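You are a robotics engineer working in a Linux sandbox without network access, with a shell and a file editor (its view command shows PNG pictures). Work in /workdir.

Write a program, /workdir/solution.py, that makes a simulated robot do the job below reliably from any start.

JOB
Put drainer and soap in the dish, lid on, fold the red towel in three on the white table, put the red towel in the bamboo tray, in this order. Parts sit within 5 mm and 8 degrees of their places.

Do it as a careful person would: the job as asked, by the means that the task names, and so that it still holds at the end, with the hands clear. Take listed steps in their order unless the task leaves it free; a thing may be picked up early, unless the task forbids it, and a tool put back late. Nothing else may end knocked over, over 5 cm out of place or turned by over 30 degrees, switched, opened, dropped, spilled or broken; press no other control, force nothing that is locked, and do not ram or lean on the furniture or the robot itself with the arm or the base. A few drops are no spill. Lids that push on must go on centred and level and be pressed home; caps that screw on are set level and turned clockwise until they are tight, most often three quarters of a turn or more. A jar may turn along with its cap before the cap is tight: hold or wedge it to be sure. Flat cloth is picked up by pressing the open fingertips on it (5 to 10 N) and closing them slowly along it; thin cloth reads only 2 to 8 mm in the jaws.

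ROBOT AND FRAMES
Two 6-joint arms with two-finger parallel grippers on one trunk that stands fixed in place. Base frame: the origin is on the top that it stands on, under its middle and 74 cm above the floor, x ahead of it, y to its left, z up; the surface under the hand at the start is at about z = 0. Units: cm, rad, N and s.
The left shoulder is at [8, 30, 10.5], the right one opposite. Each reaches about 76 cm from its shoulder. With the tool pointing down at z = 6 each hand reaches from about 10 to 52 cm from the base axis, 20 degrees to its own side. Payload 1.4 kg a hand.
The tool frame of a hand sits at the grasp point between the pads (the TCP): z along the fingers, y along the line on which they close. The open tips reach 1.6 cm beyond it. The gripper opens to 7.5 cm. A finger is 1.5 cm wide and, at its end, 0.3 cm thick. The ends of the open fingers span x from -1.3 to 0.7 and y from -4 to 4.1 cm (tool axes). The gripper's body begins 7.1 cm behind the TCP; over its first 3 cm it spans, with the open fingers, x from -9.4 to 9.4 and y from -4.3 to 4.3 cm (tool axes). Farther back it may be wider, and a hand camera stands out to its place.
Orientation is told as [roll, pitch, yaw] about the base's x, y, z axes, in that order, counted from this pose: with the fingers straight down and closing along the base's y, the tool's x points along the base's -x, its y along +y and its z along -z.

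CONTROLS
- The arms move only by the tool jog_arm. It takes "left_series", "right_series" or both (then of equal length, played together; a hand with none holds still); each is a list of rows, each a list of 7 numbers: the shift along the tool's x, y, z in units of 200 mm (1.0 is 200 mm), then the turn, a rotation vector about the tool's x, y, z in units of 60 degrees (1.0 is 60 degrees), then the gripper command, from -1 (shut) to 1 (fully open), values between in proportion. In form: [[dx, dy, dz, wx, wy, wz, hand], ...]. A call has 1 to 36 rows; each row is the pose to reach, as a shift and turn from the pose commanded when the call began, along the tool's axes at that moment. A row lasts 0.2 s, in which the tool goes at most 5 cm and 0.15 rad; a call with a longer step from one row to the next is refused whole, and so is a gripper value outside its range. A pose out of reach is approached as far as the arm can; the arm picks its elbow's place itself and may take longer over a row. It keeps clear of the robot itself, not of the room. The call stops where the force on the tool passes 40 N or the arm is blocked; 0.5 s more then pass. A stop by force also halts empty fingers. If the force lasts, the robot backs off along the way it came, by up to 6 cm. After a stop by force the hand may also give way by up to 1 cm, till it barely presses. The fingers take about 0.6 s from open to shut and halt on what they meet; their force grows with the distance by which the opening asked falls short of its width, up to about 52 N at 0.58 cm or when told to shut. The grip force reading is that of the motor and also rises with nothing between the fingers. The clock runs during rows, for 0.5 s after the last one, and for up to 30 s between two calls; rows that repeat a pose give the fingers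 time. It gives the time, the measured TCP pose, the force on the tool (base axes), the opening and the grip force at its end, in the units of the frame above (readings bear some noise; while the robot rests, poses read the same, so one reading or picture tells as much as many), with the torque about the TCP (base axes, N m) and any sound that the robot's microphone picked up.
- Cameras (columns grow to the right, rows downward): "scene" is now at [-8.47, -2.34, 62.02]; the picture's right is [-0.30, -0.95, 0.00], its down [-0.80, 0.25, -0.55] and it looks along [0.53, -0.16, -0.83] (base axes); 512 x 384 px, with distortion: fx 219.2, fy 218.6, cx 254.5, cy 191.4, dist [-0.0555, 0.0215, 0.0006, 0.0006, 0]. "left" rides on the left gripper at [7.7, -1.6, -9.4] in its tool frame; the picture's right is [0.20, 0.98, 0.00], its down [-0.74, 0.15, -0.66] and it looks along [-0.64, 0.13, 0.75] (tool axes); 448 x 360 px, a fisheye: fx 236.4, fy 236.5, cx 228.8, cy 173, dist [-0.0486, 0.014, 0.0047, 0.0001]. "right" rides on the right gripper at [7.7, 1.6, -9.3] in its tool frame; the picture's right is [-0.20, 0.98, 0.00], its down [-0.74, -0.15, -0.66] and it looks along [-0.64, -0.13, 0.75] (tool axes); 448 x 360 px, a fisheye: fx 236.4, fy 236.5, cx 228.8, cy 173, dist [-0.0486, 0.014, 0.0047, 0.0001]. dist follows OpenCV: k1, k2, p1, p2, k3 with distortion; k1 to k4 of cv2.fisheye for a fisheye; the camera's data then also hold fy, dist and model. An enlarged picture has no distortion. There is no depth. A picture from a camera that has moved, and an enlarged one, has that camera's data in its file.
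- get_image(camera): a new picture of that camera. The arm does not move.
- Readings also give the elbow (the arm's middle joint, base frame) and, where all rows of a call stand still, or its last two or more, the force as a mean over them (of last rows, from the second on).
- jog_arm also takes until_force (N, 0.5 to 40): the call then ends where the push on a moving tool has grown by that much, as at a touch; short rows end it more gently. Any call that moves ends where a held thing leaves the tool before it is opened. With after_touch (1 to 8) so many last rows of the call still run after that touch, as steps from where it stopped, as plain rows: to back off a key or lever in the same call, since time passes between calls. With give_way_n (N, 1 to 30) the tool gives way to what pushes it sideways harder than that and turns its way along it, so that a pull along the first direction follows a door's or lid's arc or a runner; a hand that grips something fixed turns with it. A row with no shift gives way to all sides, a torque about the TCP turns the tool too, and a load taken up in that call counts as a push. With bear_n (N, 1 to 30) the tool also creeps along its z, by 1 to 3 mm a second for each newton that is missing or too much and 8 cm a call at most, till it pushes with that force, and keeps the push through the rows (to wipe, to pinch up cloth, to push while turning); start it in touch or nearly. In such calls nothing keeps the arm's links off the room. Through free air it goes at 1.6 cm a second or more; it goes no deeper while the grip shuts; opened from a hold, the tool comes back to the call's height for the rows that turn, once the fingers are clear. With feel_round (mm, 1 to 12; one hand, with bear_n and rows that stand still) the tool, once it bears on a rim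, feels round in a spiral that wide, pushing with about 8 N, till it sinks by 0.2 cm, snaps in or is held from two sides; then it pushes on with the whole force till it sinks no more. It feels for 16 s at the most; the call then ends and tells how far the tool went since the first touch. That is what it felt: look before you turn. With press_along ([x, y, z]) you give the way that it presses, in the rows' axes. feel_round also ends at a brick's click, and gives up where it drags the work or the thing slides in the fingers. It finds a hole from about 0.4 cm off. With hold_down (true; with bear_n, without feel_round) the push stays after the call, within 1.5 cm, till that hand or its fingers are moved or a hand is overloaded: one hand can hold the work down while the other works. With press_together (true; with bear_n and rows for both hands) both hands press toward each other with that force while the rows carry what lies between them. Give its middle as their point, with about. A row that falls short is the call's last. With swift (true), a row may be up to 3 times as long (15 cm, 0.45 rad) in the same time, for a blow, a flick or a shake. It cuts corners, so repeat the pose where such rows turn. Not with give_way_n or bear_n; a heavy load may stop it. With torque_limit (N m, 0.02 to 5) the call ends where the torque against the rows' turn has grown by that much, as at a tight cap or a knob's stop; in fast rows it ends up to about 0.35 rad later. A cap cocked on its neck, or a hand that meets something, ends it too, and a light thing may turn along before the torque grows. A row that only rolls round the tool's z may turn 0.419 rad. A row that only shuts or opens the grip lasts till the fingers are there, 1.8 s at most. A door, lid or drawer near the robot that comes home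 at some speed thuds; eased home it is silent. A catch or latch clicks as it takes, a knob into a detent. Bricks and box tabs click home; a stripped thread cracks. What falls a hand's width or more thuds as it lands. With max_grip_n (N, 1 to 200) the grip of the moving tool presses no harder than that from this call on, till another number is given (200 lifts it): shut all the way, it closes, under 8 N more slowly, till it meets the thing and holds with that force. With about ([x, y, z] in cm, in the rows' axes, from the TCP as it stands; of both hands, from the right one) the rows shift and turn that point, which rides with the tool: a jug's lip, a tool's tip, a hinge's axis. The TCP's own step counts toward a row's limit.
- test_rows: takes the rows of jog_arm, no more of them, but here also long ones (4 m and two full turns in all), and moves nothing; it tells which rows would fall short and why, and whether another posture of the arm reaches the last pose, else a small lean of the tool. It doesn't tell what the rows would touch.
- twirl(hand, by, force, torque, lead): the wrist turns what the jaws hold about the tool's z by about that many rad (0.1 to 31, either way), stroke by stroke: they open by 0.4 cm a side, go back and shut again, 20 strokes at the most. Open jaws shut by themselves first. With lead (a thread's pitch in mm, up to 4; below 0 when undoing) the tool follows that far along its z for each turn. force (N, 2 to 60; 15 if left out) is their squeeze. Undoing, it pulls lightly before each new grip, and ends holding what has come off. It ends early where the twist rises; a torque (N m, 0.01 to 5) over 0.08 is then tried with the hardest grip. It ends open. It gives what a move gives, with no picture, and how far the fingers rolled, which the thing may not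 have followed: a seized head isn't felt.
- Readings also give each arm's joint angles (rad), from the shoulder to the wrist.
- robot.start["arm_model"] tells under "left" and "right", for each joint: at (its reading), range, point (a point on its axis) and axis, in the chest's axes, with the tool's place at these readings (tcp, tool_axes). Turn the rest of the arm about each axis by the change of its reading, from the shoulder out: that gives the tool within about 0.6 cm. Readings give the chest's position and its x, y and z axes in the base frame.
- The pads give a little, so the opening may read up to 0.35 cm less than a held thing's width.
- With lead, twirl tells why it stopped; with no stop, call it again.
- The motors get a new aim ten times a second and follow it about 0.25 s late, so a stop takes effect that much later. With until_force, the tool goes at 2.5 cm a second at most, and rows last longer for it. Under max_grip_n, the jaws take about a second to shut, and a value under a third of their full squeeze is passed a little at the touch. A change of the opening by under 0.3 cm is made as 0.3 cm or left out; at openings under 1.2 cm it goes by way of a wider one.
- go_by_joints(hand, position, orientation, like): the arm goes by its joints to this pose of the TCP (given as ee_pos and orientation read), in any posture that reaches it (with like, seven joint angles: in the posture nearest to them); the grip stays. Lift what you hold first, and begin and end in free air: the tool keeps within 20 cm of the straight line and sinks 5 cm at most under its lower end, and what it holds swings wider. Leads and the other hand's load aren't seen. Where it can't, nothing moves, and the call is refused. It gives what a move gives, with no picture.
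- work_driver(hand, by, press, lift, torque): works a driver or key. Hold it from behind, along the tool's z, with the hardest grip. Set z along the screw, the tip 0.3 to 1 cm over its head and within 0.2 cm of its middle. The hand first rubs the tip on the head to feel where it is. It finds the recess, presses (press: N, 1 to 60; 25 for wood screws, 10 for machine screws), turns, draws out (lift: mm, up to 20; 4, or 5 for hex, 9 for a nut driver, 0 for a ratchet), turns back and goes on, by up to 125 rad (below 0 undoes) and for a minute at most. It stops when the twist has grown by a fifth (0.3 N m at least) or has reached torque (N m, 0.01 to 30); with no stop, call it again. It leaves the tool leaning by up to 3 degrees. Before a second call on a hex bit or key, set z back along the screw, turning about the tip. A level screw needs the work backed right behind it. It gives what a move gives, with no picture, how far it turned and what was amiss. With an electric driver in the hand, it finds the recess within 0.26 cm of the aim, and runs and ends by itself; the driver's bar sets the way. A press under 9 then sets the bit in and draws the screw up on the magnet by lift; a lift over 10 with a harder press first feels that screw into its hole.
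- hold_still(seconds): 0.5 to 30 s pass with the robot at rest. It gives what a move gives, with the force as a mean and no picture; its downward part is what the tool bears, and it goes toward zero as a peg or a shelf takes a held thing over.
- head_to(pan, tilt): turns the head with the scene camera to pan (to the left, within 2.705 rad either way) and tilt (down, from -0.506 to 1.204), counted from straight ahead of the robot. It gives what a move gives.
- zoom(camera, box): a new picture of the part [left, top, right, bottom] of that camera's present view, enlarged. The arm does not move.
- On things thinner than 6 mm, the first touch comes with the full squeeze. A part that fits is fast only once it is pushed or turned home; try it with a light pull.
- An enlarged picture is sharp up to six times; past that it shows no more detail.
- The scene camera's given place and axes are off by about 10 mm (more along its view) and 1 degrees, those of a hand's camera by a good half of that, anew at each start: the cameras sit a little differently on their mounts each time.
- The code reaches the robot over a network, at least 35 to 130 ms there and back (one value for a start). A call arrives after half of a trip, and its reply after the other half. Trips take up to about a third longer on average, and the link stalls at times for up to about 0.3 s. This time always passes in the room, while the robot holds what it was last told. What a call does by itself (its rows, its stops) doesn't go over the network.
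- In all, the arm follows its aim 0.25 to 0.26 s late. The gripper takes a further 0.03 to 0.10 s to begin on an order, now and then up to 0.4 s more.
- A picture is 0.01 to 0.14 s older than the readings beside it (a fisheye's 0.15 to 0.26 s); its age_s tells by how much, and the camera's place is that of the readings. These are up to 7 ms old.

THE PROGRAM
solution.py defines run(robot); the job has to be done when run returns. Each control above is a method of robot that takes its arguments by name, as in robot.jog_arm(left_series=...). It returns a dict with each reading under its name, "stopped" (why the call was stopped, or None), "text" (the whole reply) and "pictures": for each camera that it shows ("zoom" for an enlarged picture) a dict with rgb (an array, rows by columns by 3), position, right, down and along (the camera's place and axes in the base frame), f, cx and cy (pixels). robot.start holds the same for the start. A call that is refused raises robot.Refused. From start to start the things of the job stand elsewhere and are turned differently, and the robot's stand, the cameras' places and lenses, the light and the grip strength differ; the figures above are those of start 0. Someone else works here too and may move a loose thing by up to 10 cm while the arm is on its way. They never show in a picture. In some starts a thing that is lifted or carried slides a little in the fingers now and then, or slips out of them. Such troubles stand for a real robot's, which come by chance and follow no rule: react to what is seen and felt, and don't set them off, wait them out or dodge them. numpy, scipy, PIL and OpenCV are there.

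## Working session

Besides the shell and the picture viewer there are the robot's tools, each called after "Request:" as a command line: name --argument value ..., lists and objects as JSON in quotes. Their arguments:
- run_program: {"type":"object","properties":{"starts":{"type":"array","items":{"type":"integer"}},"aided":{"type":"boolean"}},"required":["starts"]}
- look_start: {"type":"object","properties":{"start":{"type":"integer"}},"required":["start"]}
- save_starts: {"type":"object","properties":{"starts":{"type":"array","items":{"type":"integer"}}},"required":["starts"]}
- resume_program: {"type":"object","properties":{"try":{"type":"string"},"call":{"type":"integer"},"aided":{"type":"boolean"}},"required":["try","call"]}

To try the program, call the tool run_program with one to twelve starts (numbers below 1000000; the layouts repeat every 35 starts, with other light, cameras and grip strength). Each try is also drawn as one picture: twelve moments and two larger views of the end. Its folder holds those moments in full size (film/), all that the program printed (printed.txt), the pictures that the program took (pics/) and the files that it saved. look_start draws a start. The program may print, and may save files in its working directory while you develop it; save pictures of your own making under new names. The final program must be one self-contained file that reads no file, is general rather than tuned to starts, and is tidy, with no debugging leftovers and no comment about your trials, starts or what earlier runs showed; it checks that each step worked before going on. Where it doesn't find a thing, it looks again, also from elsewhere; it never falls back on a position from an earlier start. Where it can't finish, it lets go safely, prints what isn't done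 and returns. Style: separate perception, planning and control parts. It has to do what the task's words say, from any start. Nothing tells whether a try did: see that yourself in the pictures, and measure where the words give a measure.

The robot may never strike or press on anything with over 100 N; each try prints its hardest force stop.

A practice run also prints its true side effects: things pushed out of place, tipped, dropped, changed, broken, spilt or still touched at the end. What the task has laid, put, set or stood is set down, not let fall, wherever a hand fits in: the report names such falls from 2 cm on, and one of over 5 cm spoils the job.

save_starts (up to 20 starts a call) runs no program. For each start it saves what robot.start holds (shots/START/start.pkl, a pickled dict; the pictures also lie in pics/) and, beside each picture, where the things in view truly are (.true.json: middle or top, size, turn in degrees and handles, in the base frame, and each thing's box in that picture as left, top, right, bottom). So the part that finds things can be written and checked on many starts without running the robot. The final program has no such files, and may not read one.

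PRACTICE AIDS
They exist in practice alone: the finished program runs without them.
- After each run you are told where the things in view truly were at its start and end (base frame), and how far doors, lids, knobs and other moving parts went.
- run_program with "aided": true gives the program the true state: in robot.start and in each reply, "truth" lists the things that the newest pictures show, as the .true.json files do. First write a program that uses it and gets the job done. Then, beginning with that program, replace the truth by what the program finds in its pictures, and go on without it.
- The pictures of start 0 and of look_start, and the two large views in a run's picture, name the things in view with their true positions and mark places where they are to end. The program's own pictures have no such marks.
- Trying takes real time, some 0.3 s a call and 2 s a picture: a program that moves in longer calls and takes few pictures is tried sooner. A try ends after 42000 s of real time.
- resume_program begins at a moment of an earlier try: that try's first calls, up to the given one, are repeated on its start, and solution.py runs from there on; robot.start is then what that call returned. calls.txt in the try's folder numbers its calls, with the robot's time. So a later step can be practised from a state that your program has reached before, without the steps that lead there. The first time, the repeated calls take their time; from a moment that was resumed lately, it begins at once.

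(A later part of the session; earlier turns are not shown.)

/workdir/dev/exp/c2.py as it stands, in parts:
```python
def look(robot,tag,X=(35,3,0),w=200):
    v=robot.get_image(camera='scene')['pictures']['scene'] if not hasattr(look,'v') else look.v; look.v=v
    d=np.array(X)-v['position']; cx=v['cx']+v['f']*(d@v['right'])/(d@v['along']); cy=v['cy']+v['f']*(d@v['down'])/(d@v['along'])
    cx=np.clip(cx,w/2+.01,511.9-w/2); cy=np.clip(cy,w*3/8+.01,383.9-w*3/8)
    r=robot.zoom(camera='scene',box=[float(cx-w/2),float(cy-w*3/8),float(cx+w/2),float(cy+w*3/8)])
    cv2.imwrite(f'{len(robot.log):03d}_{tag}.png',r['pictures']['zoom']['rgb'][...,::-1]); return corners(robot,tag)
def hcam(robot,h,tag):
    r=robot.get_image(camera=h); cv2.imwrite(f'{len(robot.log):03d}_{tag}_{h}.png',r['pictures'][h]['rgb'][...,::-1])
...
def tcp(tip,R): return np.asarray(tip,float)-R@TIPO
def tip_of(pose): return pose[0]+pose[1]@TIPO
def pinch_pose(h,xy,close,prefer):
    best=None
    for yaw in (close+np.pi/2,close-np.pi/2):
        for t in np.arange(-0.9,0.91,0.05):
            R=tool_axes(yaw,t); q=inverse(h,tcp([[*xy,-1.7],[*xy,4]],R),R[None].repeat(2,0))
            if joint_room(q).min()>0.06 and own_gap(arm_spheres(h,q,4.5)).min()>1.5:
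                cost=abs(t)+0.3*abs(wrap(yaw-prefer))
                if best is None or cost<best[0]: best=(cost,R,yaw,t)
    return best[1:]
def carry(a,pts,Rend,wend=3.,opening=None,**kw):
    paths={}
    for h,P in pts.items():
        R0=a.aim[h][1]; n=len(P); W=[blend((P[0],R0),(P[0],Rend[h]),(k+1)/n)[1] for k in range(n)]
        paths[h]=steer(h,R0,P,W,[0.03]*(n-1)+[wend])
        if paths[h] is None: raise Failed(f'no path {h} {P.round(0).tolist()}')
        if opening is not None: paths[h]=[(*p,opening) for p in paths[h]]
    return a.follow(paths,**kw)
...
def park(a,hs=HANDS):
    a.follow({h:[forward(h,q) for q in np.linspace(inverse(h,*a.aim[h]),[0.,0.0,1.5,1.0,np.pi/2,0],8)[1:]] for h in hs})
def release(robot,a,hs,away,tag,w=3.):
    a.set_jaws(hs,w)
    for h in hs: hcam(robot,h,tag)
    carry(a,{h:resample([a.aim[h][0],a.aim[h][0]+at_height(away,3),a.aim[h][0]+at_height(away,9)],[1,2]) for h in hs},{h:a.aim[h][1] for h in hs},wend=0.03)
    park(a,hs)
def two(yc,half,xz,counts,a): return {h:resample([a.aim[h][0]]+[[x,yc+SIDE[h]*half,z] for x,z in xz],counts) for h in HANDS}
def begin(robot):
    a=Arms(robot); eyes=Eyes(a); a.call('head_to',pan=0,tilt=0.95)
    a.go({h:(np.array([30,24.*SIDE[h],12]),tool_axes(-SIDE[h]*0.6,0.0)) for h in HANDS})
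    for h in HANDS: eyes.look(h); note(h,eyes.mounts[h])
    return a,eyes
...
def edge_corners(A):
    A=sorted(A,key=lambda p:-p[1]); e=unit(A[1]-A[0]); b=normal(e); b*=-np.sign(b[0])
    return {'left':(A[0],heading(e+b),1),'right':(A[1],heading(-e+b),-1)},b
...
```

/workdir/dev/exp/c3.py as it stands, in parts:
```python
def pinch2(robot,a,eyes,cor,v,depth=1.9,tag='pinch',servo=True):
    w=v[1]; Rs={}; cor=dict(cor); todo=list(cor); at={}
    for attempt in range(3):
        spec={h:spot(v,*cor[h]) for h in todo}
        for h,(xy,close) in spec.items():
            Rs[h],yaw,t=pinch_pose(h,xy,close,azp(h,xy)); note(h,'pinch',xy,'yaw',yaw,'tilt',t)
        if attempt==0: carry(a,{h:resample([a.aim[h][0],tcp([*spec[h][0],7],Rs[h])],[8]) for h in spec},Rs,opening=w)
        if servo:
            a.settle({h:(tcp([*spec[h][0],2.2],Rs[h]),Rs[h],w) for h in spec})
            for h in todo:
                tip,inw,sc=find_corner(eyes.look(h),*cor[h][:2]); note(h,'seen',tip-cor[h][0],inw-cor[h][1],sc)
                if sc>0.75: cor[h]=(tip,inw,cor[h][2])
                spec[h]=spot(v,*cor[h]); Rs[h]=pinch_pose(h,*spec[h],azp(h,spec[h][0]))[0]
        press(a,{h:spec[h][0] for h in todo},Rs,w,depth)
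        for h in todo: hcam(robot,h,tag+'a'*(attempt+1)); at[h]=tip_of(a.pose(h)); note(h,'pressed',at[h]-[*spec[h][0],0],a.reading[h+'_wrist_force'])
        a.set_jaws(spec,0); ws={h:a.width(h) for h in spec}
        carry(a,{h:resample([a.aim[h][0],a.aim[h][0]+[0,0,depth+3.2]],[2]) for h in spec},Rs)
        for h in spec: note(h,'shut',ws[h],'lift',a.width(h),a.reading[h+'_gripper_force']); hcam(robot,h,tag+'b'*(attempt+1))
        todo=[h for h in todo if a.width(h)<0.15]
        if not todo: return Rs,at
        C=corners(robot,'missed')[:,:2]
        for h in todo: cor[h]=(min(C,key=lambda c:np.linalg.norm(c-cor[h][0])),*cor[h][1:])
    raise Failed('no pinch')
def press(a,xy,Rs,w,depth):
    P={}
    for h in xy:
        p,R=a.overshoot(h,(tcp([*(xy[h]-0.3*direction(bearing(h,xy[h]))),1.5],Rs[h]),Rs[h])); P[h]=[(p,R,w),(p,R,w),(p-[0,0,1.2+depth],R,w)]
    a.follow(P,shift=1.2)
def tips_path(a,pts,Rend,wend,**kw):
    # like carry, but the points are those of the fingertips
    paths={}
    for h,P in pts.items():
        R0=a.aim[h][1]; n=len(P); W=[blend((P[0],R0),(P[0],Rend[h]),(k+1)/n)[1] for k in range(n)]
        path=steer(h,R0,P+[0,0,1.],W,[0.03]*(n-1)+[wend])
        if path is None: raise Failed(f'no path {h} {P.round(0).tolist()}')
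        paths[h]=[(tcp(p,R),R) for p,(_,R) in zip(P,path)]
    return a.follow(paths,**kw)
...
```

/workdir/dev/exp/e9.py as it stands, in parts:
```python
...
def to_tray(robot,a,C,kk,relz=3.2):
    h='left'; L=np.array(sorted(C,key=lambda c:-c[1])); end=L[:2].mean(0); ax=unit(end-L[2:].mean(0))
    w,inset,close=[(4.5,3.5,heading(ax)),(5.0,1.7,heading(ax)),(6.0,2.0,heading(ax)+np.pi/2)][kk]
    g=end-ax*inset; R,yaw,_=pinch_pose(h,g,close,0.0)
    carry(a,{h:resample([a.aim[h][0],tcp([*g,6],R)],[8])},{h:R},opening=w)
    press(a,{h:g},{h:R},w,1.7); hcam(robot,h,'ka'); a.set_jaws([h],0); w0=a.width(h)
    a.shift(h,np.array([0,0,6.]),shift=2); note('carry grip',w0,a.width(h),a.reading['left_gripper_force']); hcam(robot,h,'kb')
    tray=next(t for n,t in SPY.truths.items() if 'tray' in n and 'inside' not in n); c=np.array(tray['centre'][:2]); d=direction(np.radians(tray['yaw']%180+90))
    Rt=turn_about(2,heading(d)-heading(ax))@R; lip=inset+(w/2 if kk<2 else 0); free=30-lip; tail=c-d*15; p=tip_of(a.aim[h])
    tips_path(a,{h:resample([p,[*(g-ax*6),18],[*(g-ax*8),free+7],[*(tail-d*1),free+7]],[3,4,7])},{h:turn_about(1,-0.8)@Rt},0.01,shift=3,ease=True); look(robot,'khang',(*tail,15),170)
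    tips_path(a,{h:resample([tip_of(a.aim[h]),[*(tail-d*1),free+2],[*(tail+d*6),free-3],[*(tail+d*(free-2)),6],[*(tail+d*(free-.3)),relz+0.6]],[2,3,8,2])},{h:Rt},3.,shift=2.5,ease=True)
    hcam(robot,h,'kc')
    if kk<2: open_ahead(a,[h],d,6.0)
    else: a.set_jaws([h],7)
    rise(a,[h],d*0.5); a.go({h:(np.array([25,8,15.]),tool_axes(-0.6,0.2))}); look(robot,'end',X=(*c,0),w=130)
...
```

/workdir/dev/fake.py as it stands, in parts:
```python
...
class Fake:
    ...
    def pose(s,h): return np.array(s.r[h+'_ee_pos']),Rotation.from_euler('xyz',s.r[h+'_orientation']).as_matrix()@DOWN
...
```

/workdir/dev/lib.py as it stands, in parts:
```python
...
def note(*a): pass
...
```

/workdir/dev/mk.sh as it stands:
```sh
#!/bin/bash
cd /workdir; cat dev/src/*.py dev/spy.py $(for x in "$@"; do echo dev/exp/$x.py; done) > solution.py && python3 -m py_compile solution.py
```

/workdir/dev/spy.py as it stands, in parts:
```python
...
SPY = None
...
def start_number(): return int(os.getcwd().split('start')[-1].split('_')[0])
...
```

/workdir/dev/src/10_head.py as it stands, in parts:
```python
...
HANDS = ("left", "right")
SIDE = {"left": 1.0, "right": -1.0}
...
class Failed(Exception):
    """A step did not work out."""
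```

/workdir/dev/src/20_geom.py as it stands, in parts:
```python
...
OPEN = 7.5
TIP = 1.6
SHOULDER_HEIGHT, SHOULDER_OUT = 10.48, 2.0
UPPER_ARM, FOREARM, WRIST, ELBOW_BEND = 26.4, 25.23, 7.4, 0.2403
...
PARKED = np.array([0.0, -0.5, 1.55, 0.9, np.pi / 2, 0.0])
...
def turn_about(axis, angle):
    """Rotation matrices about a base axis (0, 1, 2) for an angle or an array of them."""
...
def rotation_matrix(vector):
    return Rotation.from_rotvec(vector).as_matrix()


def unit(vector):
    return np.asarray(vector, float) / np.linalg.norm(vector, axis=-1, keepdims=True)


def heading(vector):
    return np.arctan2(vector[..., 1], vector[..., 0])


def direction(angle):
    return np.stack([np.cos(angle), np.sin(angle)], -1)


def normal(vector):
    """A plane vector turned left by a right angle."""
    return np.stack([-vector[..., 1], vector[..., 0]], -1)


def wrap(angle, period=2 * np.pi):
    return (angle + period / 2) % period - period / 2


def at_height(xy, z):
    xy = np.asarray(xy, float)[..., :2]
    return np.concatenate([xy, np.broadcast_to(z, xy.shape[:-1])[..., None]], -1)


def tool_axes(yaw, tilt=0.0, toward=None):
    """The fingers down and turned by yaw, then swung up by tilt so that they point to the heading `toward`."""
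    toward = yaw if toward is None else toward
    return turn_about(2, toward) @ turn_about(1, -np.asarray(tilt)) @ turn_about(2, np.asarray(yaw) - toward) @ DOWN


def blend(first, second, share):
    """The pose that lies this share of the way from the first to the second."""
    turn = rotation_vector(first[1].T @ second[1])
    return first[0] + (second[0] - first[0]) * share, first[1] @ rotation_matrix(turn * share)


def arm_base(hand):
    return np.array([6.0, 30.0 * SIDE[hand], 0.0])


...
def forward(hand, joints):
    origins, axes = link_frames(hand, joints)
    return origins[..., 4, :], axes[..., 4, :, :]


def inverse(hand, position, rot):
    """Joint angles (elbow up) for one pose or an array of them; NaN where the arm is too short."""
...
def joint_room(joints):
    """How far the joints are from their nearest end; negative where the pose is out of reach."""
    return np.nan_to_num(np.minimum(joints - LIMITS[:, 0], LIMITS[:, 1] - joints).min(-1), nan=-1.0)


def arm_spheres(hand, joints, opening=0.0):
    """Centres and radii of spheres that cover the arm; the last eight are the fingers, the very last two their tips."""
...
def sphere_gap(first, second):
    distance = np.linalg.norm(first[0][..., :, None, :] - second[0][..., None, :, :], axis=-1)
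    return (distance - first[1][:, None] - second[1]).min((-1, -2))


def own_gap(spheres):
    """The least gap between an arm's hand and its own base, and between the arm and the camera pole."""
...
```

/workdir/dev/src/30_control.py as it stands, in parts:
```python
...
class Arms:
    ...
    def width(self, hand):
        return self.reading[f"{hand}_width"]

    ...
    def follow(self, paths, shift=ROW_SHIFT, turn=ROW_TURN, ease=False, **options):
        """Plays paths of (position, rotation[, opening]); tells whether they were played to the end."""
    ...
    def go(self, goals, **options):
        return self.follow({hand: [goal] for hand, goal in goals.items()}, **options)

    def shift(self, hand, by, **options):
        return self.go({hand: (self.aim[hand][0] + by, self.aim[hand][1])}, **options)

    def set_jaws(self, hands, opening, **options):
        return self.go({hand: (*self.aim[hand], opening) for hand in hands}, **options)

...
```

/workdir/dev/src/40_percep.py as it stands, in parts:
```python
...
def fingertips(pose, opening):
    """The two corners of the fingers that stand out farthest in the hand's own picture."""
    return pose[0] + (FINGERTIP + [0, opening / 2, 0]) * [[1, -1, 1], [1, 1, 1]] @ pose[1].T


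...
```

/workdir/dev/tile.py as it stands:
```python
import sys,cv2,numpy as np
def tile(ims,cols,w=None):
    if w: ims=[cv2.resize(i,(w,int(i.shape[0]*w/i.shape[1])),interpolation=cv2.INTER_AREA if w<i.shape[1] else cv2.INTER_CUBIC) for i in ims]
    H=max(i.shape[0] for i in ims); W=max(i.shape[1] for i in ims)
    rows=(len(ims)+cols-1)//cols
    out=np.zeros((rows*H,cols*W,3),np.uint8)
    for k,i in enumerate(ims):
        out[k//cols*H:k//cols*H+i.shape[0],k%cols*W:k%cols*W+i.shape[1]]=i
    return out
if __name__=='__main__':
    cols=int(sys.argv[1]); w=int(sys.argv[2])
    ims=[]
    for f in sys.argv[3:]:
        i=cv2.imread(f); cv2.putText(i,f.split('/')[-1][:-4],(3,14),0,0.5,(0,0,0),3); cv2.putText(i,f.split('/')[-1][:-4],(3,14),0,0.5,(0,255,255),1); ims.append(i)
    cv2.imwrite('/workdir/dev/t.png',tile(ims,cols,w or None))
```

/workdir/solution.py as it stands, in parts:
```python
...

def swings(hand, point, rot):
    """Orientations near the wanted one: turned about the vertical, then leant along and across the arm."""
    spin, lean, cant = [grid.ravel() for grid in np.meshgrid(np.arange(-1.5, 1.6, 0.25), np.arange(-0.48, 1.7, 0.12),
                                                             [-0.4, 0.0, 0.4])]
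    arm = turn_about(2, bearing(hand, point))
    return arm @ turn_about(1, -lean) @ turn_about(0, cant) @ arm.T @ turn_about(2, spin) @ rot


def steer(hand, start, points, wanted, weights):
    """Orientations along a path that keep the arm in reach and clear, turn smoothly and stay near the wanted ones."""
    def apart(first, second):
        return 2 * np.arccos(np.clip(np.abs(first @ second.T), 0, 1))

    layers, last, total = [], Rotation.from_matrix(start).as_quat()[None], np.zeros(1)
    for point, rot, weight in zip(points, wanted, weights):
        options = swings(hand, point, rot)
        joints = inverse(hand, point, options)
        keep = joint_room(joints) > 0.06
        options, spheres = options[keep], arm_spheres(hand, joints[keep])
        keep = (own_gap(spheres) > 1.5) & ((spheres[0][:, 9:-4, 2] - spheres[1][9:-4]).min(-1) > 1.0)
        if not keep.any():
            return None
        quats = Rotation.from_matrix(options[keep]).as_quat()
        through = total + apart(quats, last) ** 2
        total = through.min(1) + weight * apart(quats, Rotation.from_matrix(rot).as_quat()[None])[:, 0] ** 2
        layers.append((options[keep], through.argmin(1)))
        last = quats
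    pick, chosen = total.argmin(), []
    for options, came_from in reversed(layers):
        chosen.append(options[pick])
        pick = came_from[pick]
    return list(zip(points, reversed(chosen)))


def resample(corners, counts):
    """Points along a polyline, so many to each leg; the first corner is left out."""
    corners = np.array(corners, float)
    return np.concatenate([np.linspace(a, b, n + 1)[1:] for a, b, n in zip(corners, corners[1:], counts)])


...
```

View /workdir/dev/t.png

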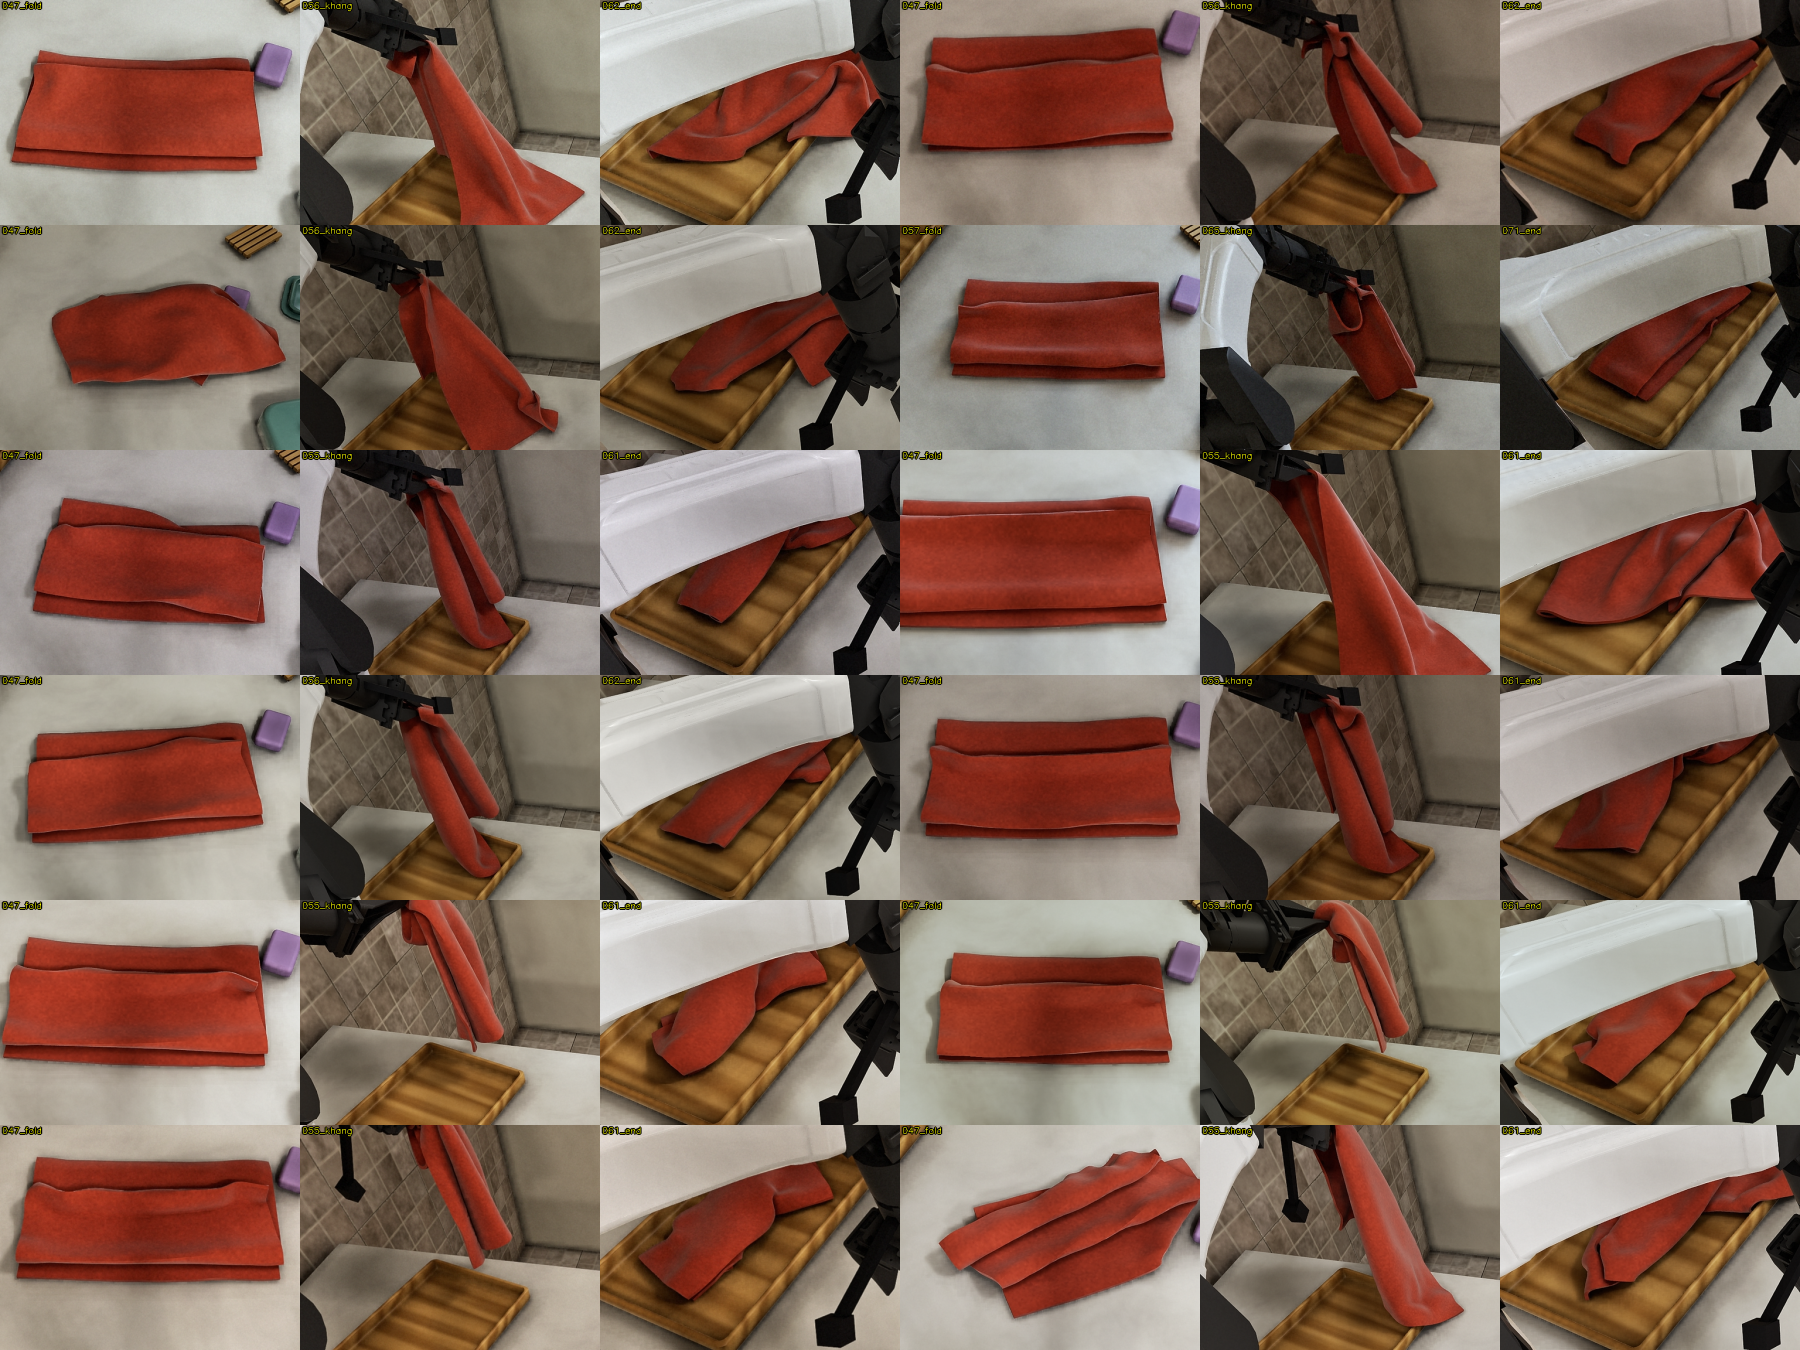

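```bash
cd /workdir && ls runs/016_start127/film | head -30; python3 dev/tile.py 6 300 $(for n in 127 57 162 337 372; do ls runs/016_start$n/*_{d1,o1,u1}_right.png runs/016_start$n/*_{ka,kb,kc}_left.png; done)
```

```text
00_0s.png
01_13s.png
02_22s.png
03_35s.png
04_40s.png
05_47s.png
06_63s.png
07_69s.png
08_83s.png
09_98s.png
10_105s.png
11_111s.png
```

View /workdir/dev/t.png

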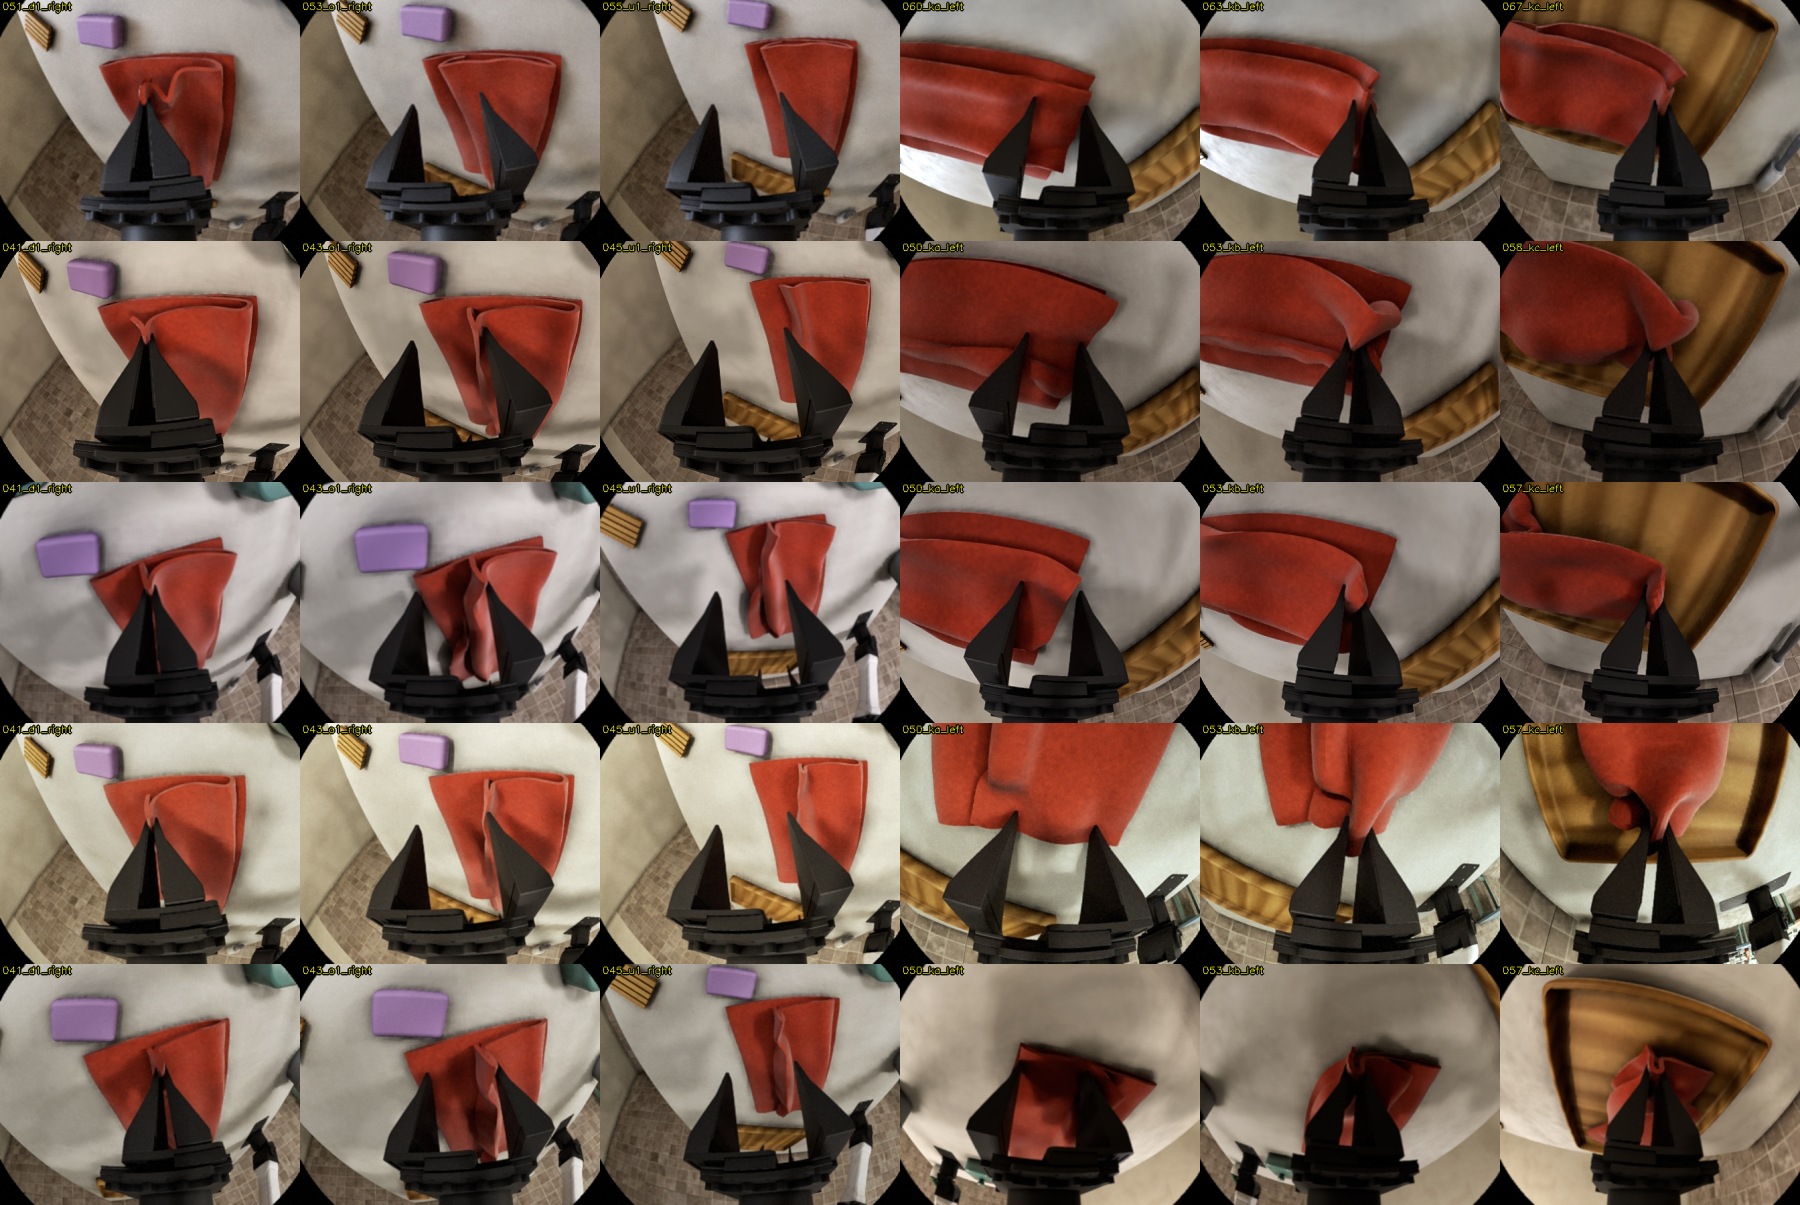

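View /workdir/runs/016_start127/film.png

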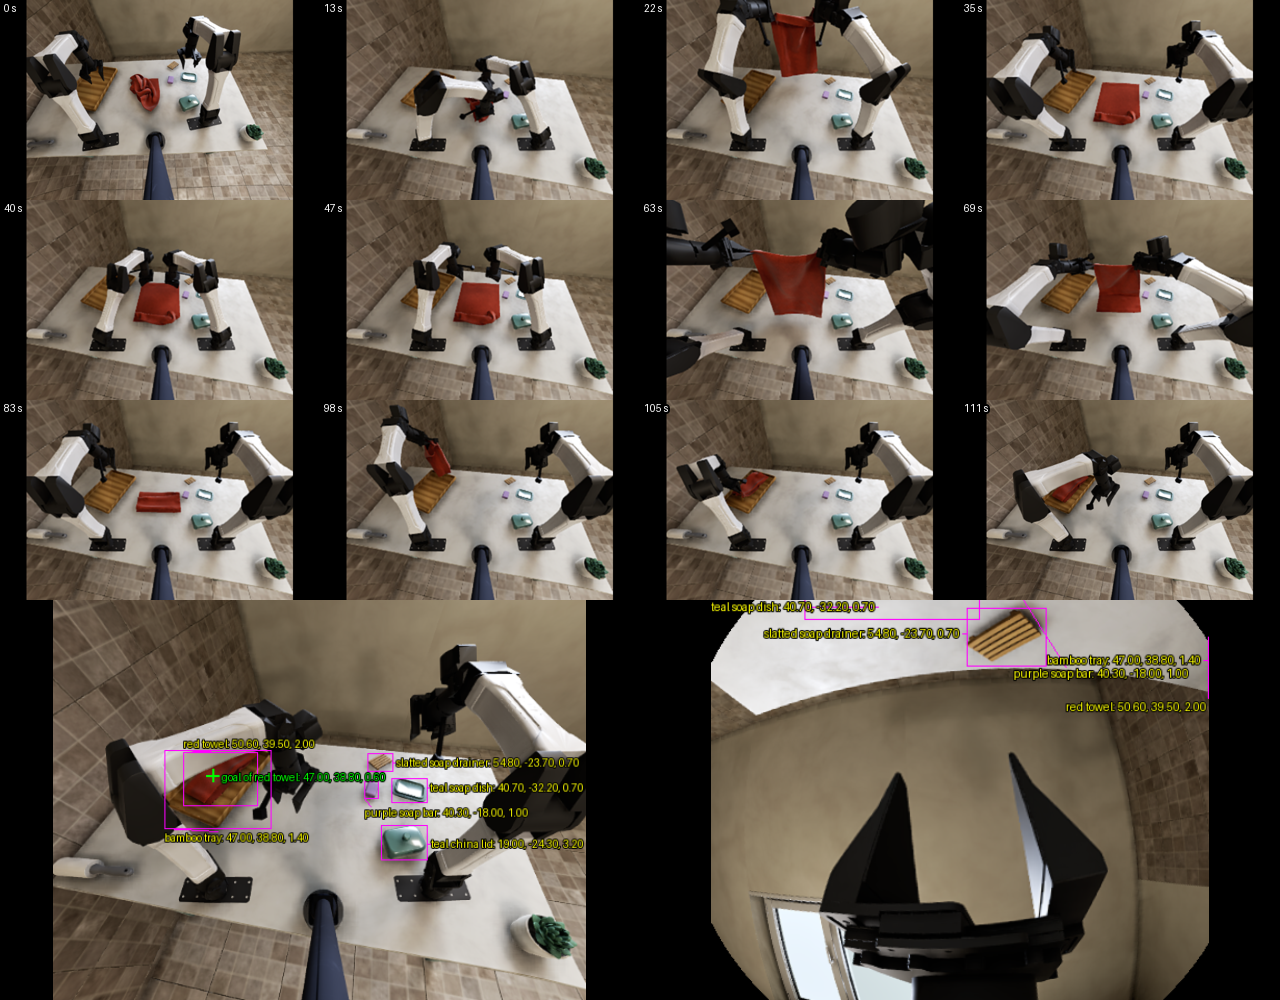

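```bash
cd /workdir
cp dev/src/50_plan.py dev/exp/oldplan.py && cat > dev/src/50_plan.py <<'EOF'
# ======================================================================================================================
# Planning
# ======================================================================================================================

SWINGS = np.stack(np.meshgrid(np.arange(-1.68, 1.7, 0.12), np.arange(-1.2, 1.21, 0.15), np.arange(-0.8, 0.81, 0.2)),
                  -1).reshape(-1, 3)
SWUNG = turn_about(2, SWINGS[:, 2]) @ turn_about(1, SWINGS[:, 1]) @ turn_about(0, SWINGS[:, 0])


def steer(hand, start, tips, wanted, stiffness, others=None):
    """Poses along a path of the fingertips that keep the arm in reach and clear, and that turn smoothly.

    Stiffness is the cost of leaving the wanted orientation about each of the tool's axes.
    """
    layers, last, total = [], Rotation.from_matrix(start).as_quat()[None], np.zeros(1)
    for index, (tip, rot, weights) in enumerate(zip(tips, wanted, stiffness)):
        options, cost = rot @ SWUNG, SWINGS ** 2 @ weights
        joints = inverse(hand, tcp_for(tip, options), options)
        keep = np.flatnonzero(joint_room(joints) > 0.08)
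        keep = keep[np.argsort(cost[keep])[:500]]
        spheres = arm_spheres(hand, joints[keep])
        clear = (own_gap(spheres) > 1.5) & ((spheres[0][:, 9:-4, 2] - spheres[1][9:-4]).min(-1) > 1.0)
        if others is not None:
            clear &= sphere_gap(spheres, others[index]) > 1.5
        keep = keep[clear]
        if not len(keep):
            return None
        quats = Rotation.from_matrix(options[keep]).as_quat()
        through = total + (2 * np.arccos(np.clip(np.abs(quats @ last.T), 0, 1))) ** 2
        total, last = through.min(1) + cost[keep], quats
        layers.append((options[keep], through.argmin(1)))
    pick, chosen = total.argmin(), []
    for options, came_from in reversed(layers):
        chosen.append(options[pick])
        pick = came_from[pick]
    return [(tcp_for(tip, rot), rot) for tip, rot in zip(tips, reversed(chosen))]


def resample(corners, counts):
    """Points along a polyline, so many to each leg; the first corner is left out."""
    corners = np.array(corners, float)
    return np.concatenate([np.linspace(a, b, n + 1)[1:] for a, b, n in zip(corners, corners[1:], counts)])


EOF
python3 - <<'EOF'
s=open('/workdir/dev/src/20_geom.py').read()
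s=s.replace('''def arm_base(hand):''','''def tip_of(pose):
    """The point between the fingertips."""
    return pose[0] + pose[1] @ TIP


def tcp_for(tip, rot):
    return np.asarray(tip, float) - rot @ TIP


def arm_base(hand):''').replace("TIP = 1.6\n","TIP = np.array([0.1, 0.0, 1.6])\n")
open('/workdir/dev/src/20_geom.py','w').write(s)
s=open('/workdir/dev/exp/oldplan.py').read().replace('def steer','def steer_old')
s=s[s.index('def swings'):s.index('def resample')]
open('/workdir/dev/exp/oldplan.py','w').write(s)
for f in ('c2','c3'):
    s=open(f'/workdir/dev/exp/{f}.py').read().replace('steer(','steer_old(');open(f'/workdir/dev/exp/{f}.py','w').write(s)
EOF
cat > dev/exp/e10.py <<'EOF'
def framed(a,o,n,half,xz,counts): return {h:resample([tip_of(a.aim[h])]+[[*(o+n*x+normal(n)*SIDE[h]*half),z] for x,z in xz],counts) for h in HANDS}
def open_ahead(a,hs,n,w):
    P={}
    for h in hs:
        p,R=a.aim[h]; y=R[:,1]*np.sign(R[:2,1]@n); P[h]=[(p+y*w/2*f,R,w) for f in (0.1,0.45,0.8,1,1)]
    a.follow(P)
def rise(a,hs,d,z=9): tips_path(a,{h:resample([tip_of(a.aim[h]),tip_of(a.aim[h])+[*d,4],at_height(tip_of(a.aim[h])[:2]+d,z+3)],[2,1]) for h in hs},{h:a.aim[h][1] for h in hs},0.03,shift=2.5)
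def level(R): return tool_axes(heading(-R[:,0]))
def ridge(a,pts,Rend,end=(0.02,1,1),mid=(0.01,0.6,0.3),share=None,**kw):
    paths={}; others=None
    for h,P in pts.items():
        R0=level(a.aim[h][1]); n=len(P); sh=np.linspace(0,1,n+1)[1:] if share is None else share; W=[blend((P[0],R0),(P[0],Rend[h]),s)[1] for s in sh]
        paths[h]=steer(h,a.aim[h][1],P,W,[mid]*(n-1)+[end],others)
        if paths[h] is None: raise Failed(f'no path {h} {P.round(0).tolist()}')
        others=[arm_spheres(h,inverse(h,*p)) for p in paths[h]]
        note(h,'ridge z',np.array([p[1][2,0] for p in paths[h]]).round(1),'pitch',np.array([p[1][2,1] for p in paths[h]]).round(1))
    return a.follow(paths,**kw)
def lower(R,out,angle): return rotation_matrix(angle*at_height(normal(out),0))@R
def zfold(robot,a,Rs,yc,v,rel,x0=31.):
    kind,w,u,t=v; lip=u+w; half=15-t-0.2; Lf=45.3-lip; o=np.array([x0,yc]); n=np.array([1.,0])
    ridge(a,framed(a,o,n,half,[(11,20),(-6,Lf+4)],[4,7]),Rs,shift=3,ease=True)
    look(robot,'hang1',(x0,yc,22),300)
    ridge(a,framed(a,o,n,half,[(-4,Lf+1),(4,Lf-3.5),(10,Lf-6)],[2,4,3]),Rs,shift=2.5,ease=True)
    C=look(robot,'z0',(x0,yc,5),200)[:,:2]; B=sorted(C[2:],key=lambda c:-c[1]); o=np.mean(B,0); n=normal(unit(B[1]-B[0])); note('bottom',o,heading(n))
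    Rs={h:turn_about(2,heading(n))@Rs[h] for h in HANDS}
    ridge(a,framed(a,o,n,half,[(15.5,Lf-12.8)],[5]),Rs,shift=2.5,ease=True)
    top=14.6-lip
    ridge(a,framed(a,o,n,half,[(11.5,Lf-14.5),(-2.5,top+2)],[2,6]),Rs,shift=2.5,ease=True)
    mode,pitch=rel; z=2.6; Re={h:lower(Rs[h],n,pitch) for h in HANDS}; r=top+0.3; last=np.arccos((z-1.2)/r)
    ridge(a,framed(a,o,n,half,[(r*np.sin(t),1.2+r*np.cos(t)) for t in np.linspace(0.2,last,6)],[1]*6),Re,end=(5,5,5),shift=2,ease=True)
    hcam(robot,'right','d1')
    if mode=='press': a.go({h:(a.aim[h][0]-[0,0,3.2],a.aim[h][1]) for h in HANDS},shift=1.0); hcam(robot,'right','e1'); note('F',[a.reading[h+'_wrist_force'][2] for h in HANDS],[tip_of(a.pose(h))[2] for h in HANDS])
    open_ahead(a,HANDS,n,w+0.6 if mode=='press' else 5.0); hcam(robot,'right','o1'); rise(a,HANDS,n*0.0); hcam(robot,'right','u1')
    park(a); return look(robot,'fold',X=(*(o+n*7),0),w=120)[:,:2]
def to_tray(robot,a,C,kk,relz=3.0):
    h='left'; L=np.array(sorted(C,key=lambda c:-c[1])); end=L[:2].mean(0); ax=unit(end-L[2:].mean(0)); end=end+ax*max(0,((L[:2]-end)@ax).max())
    w,out,tilt=kk; inset=w/2-out
    g=end-ax*inset+[0.8,0]; R0=tool_axes(heading(ax)-np.pi/2); R=lower(R0,ax,tilt)
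    carry(a,{h:resample([a.aim[h][0],tcp([*g,6],R)],[8])},{h:R},opening=w)
    press(a,{h:g},{h:R},w,1.7); hcam(robot,h,'ka'); note('F',a.reading[h+'_wrist_force'][2],tip_of(a.pose(h))[2]); a.set_jaws([h],0); w0=a.width(h)
    a.shift(h,np.array([0,0,6.]),shift=2); note('carry grip',w0,a.width(h),a.reading['left_gripper_force']); hcam(robot,h,'kb')
    tray=next(t for n,t in SPY.truths.items() if 'tray' in n and 'inside' not in n); c=np.array(tray['centre'][:2]); d=direction(np.radians(tray['yaw']%180+90))
    Rt=turn_about(2,heading(d)-heading(ax))@R0; lip=w-out; free=30-lip; tail=c-d*15; p=tip_of(a.aim[h])
    ridge(a,{h:resample([p,[*(g-ax*6),18],[*(g-ax*8),free+7],[*(tail+d*2),free+7]],[3,4,8])},{h:Rt},share=[0]*7+list(np.linspace(0.125,1,8)),shift=3,ease=True); look(robot,'khang',(*tail,15),170)
    ridge(a,{h:resample([tip_of(a.aim[h]),[*(tail+d*2),free+2],[*(tail+d*8),free-3],[*(tail+d*(free-2)),7],[*(tail+d*(free-.3)),relz+0.6]],[2,3,8,2])},{h:Rt},end=(0.5,5,5),shift=2.5,ease=True)
    hcam(robot,h,'kc')
    open_ahead(a,[h],d,6.0)
    rise(a,[h],d*0.5); carry(a,{h:resample([a.aim[h][0],[*(c+d*6),20]],[4])},{h:tool_axes(heading(-d),0.6)},opening=OPEN); hcam(robot,h,'top')
    a.follow({h:[forward(h,q) for q in np.linspace(inverse(h,*a.aim[h]),PARKED,8)[1:]]}); look(robot,'end',X=(*c,0),w=110)
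@guarded
def run(robot):
    k=start_number()//35%12; yc=3.
    v,rel=[(('B',4.5,1.0,1.6),('press',0.0)),(('B',4.5,1.0,1.6),('press',0.1)),(('B',4.8,-1.0,1.6),('air',0.0)),(('B',5.5,-1.0,1.6),('air',-0.4))][k%4]; kk=[(6.0,1.3,0.17),(6.0,1.3,0.33),(7.0,1.5,0.22)][k//4]; note('variant',v,rel,kk)
    a,eyes=begin(robot)
    C=corners(robot,'start')[:,:2]
    e=unit(C[2]-C[3]); n=normal(e); n*=np.sign(n[1])
    pinch2(robot,a,eyes,{'right':(C[3],heading(e+n),-1),'left':(C[2],heading(-e+n*0.7),1)},('C',4.5,1.6,0),tag='p0',servo=False)
    carry(a,two(yc,11.5,[(38,20),(56,47)],[6,7],a),{h:tool_axes(-SIDE[h]*0.3,1.4,-SIDE[h]*0.3) for h in HANDS},wend=0.1,shift=3.5,ease=True)
    look(robot,'hang0',(56,yc,25),200)
    carry(a,two(yc,11.5,[(52,41),(42,36),(15,15),(22,4)],[2,3,8,3],a),{h:tool_axes(-SIDE[h]*1.0,0.2) for h in HANDS},wend=0.1,shift=4,ease=True)
    release(robot,a,HANDS,np.array([0.,0]),'r0',w=5)
    C=look(robot,'flat0')[:,:2]
    cor,b=edge_corners(C[:2])
    global BIAS; BIAS=0.09 if v[2]<0 else 0.0
    Rs,xy=pinch2(robot,a,eyes,cor,v,tag='p1'); note('spacing',np.linalg.norm(xy['left']-xy['right']))
    turn=turn_about(2,-heading(-b)); Rs={h:turn@level(Rs[h]) for h in HANDS}
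    C=zfold(robot,a,Rs,yc,v,rel)
    to_tray(robot,a,C,kk)
BIAS=0.0
def pinch_pose(h,xy,close,prefer):
    best=None
    for yaw in (close+np.pi/2,close-np.pi/2):
        for t in np.arange(-0.9,0.91,0.05):
            R=lower(tool_axes(yaw,t),-direction(close),BIAS); q=inverse(h,tcp([[*xy,-1.7],[*xy,3]],R),R[None].repeat(2,0))
            if joint_room(q).min()>0.06 and own_gap(arm_spheres(h,q,4.5)).min()>1.5:
                cost=abs(t)+0.3*abs(wrap(yaw-prefer))
                if best is None or cost<best[0]: best=(cost,R,yaw,t)
    return best[1:]
EOF
dev/mk.sh oldplan c2 c3 e10 && for n in 22 92 197 407; do python3 dev/fake.py $n "f.start['truth'][4]['own_corners']=[[50,16,0.3],[48,-13,0.3],[31,18,3.1],[31,-12,0.3]]" 2>&1 | grep -E "SHORT|GAP|CRASH|FAILED|Error|line|variant|end|$([ $n = 22 ] && echo ridge || echo zzz)|pinch" | head -28 | cut -c1-170; done
```

```text
0 0s/0 variant [B,4.50,1.00,1.60] [press,0.00] [6.00,1.30,0.17]
4 2s/0 right pinch [31.0,-8.15] yaw 0.00 tilt 0.00
4 2s/0 left pinch [31.0,14.15] yaw 0.00 tilt 0.00
22 25s/0 left pinch [46.65,14.63] yaw 4.64 tilt 0.00
22 25s/0 right pinch [44.87,-11.18] yaw 1.50 tilt 0.00
33 33s/1 left ridge z [-0.0,-0.0,-0.0,-0.0,-0.0,-0.0,-0.0,-0.0,-0.0,-0.0,-0.0] pitch [0.1,0.2,0.4,0.5,0.6,0.7,0.7,0.8,0.9,0.9,1.0]
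33 33s/1 right ridge z [-0.0,-0.0,-0.0,-0.0,-0.0,-0.0,-0.0,-0.0,-0.0,-0.0,-0.0] pitch [-0.1,-0.2,-0.4,-0.5,-0.6,-0.7,-0.7,-0.8,-0.9,-0.9,-1.0]
35 39s/1 left ridge z [-0.0,-0.0,-0.0,-0.0,-0.0,-0.0,-0.0,-0.0,-0.0] pitch [1.0,0.9,0.9,0.8,0.8,0.8,0.8,0.8,0.8]
35 39s/1 right ridge z [-0.0,-0.0,-0.0,-0.0,-0.0,-0.0,-0.0,-0.0,-0.0] pitch [-1.0,-0.9,-0.9,-0.9,-0.8,-0.8,-0.8,-0.8,-0.8]
37 42s/1 left ridge z [-0.0,-0.0,-0.0,-0.0,-0.0] pitch [0.8,0.8,0.8,0.8,0.8]
37 42s/1 right ridge z [-0.0,-0.0,-0.0,-0.0,-0.0] pitch [-0.8,-0.8,-0.8,-0.8,-0.8]
38 45s/1 left ridge z [-0.0,-0.0,-0.0,-0.0,-0.0,-0.0,-0.0,-0.0] pitch [0.7,0.7,0.7,0.7,0.7,0.7,0.7,0.7]
38 45s/2 right ridge z [-0.0,-0.0,-0.0,-0.0,-0.0,-0.0,-0.0,-0.0] pitch [-0.7,-0.7,-0.6,-0.5,-0.4,-0.4,-0.4,-0.4]
39 49s/2 left ridge z [-0.0,-0.0,-0.0,-0.0,-0.0,-0.0] pitch [0.6,0.5,0.4,0.2,0.1,0.0]
39 49s/2 right ridge z [-0.0,-0.0,-0.0,-0.0,-0.0,-0.0] pitch [-0.2,-0.1,0.0,0.0,0.0,0.0]
55 67s/2 left ridge z [-0.0,-0.0,-0.0,-0.0,-0.0,-0.0,-0.0,-0.0,-0.0,-0.0,-0.0,-0.0,-0.0,-0.0,-0.0] pitch [-0.4,-0.5,-0.6,-0.7,-0.7,-0.8,-0.9,-0.9,-0.9,-0.9,-0.9,-0.9,-0.9
57 75s/2 left ridge z [-0.0,-0.0,-0.0,-0.0,-0.0,-0.0,-0.0,-0.0,-0.0,-0.0,-0.0,-0.0,-0.0,-0.0,-0.0] pitch [-0.8,-0.8,-0.7,-0.7,-0.6,-0.5,-0.5,-0.4,-0.2,-0.1,-0.1,-0.1,-0.1
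65 89s/2 end [[50,16,0.30],[48,-13,0.30],[31,18,3.10],[31,-12,0.30]] 0.32 6.10
0 0s/0 variant [B,4.80,-1.00,1.60] [air,0.00] [6.00,1.30,0.17]
4 2s/0 right pinch [31.0,-8.15] yaw 0.00 tilt 0.00
4 2s/0 left pinch [31.0,14.15] yaw 0.00 tilt 0.00
22 25s/0 left pinch [48.49,14.5] yaw 1.50 tilt 0.00
22 25s/0 right pinch [46.71,-11.31] yaw 1.50 tilt 0.10
63 87s/2 end [[50,16,0.30],[48,-13,0.30],[31,18,3.10],[31,-12,0.30]] 0.32 6.10
0 0s/0 variant [B,4.50,1.00,1.60] [press,0.10] [6.00,1.30,0.33]
4 2s/0 right pinch [31.0,-8.15] yaw 0.00 tilt 0.00
4 2s/0 left pinch [31.0,14.15] yaw 0.00 tilt 0.00
22 25s/0 left pinch [46.65,14.63] yaw 4.64 tilt 0.00
22 25s/1 right pinch [44.87,-11.18] yaw 1.50 tilt 0.00
65 89s/2 end [[50,16,0.30],[48,-13,0.30],[31,18,3.10],[31,-12,0.30]] 0.32 6.10
0 0s/0 variant [B,5.50,-1.00,1.60] [air,-0.40] [7.00,1.50,0.22]
4 2s/0 right pinch [31.0,-8.15] yaw 0.00 tilt 0.00
4 2s/0 left pinch [31.0,14.15] yaw 0.00 tilt 0.00
22 25s/0 left pinch [48.14,14.52] yaw 1.50 tilt 0.00
22 25s/0 right pinch [46.36,-11.28] yaw 1.50 tilt 0.05
63 86s/2 end [[50,16,0.30],[48,-13,0.30],[31,18,3.10],[31,-12,0.30]] 0.32 6.10
```

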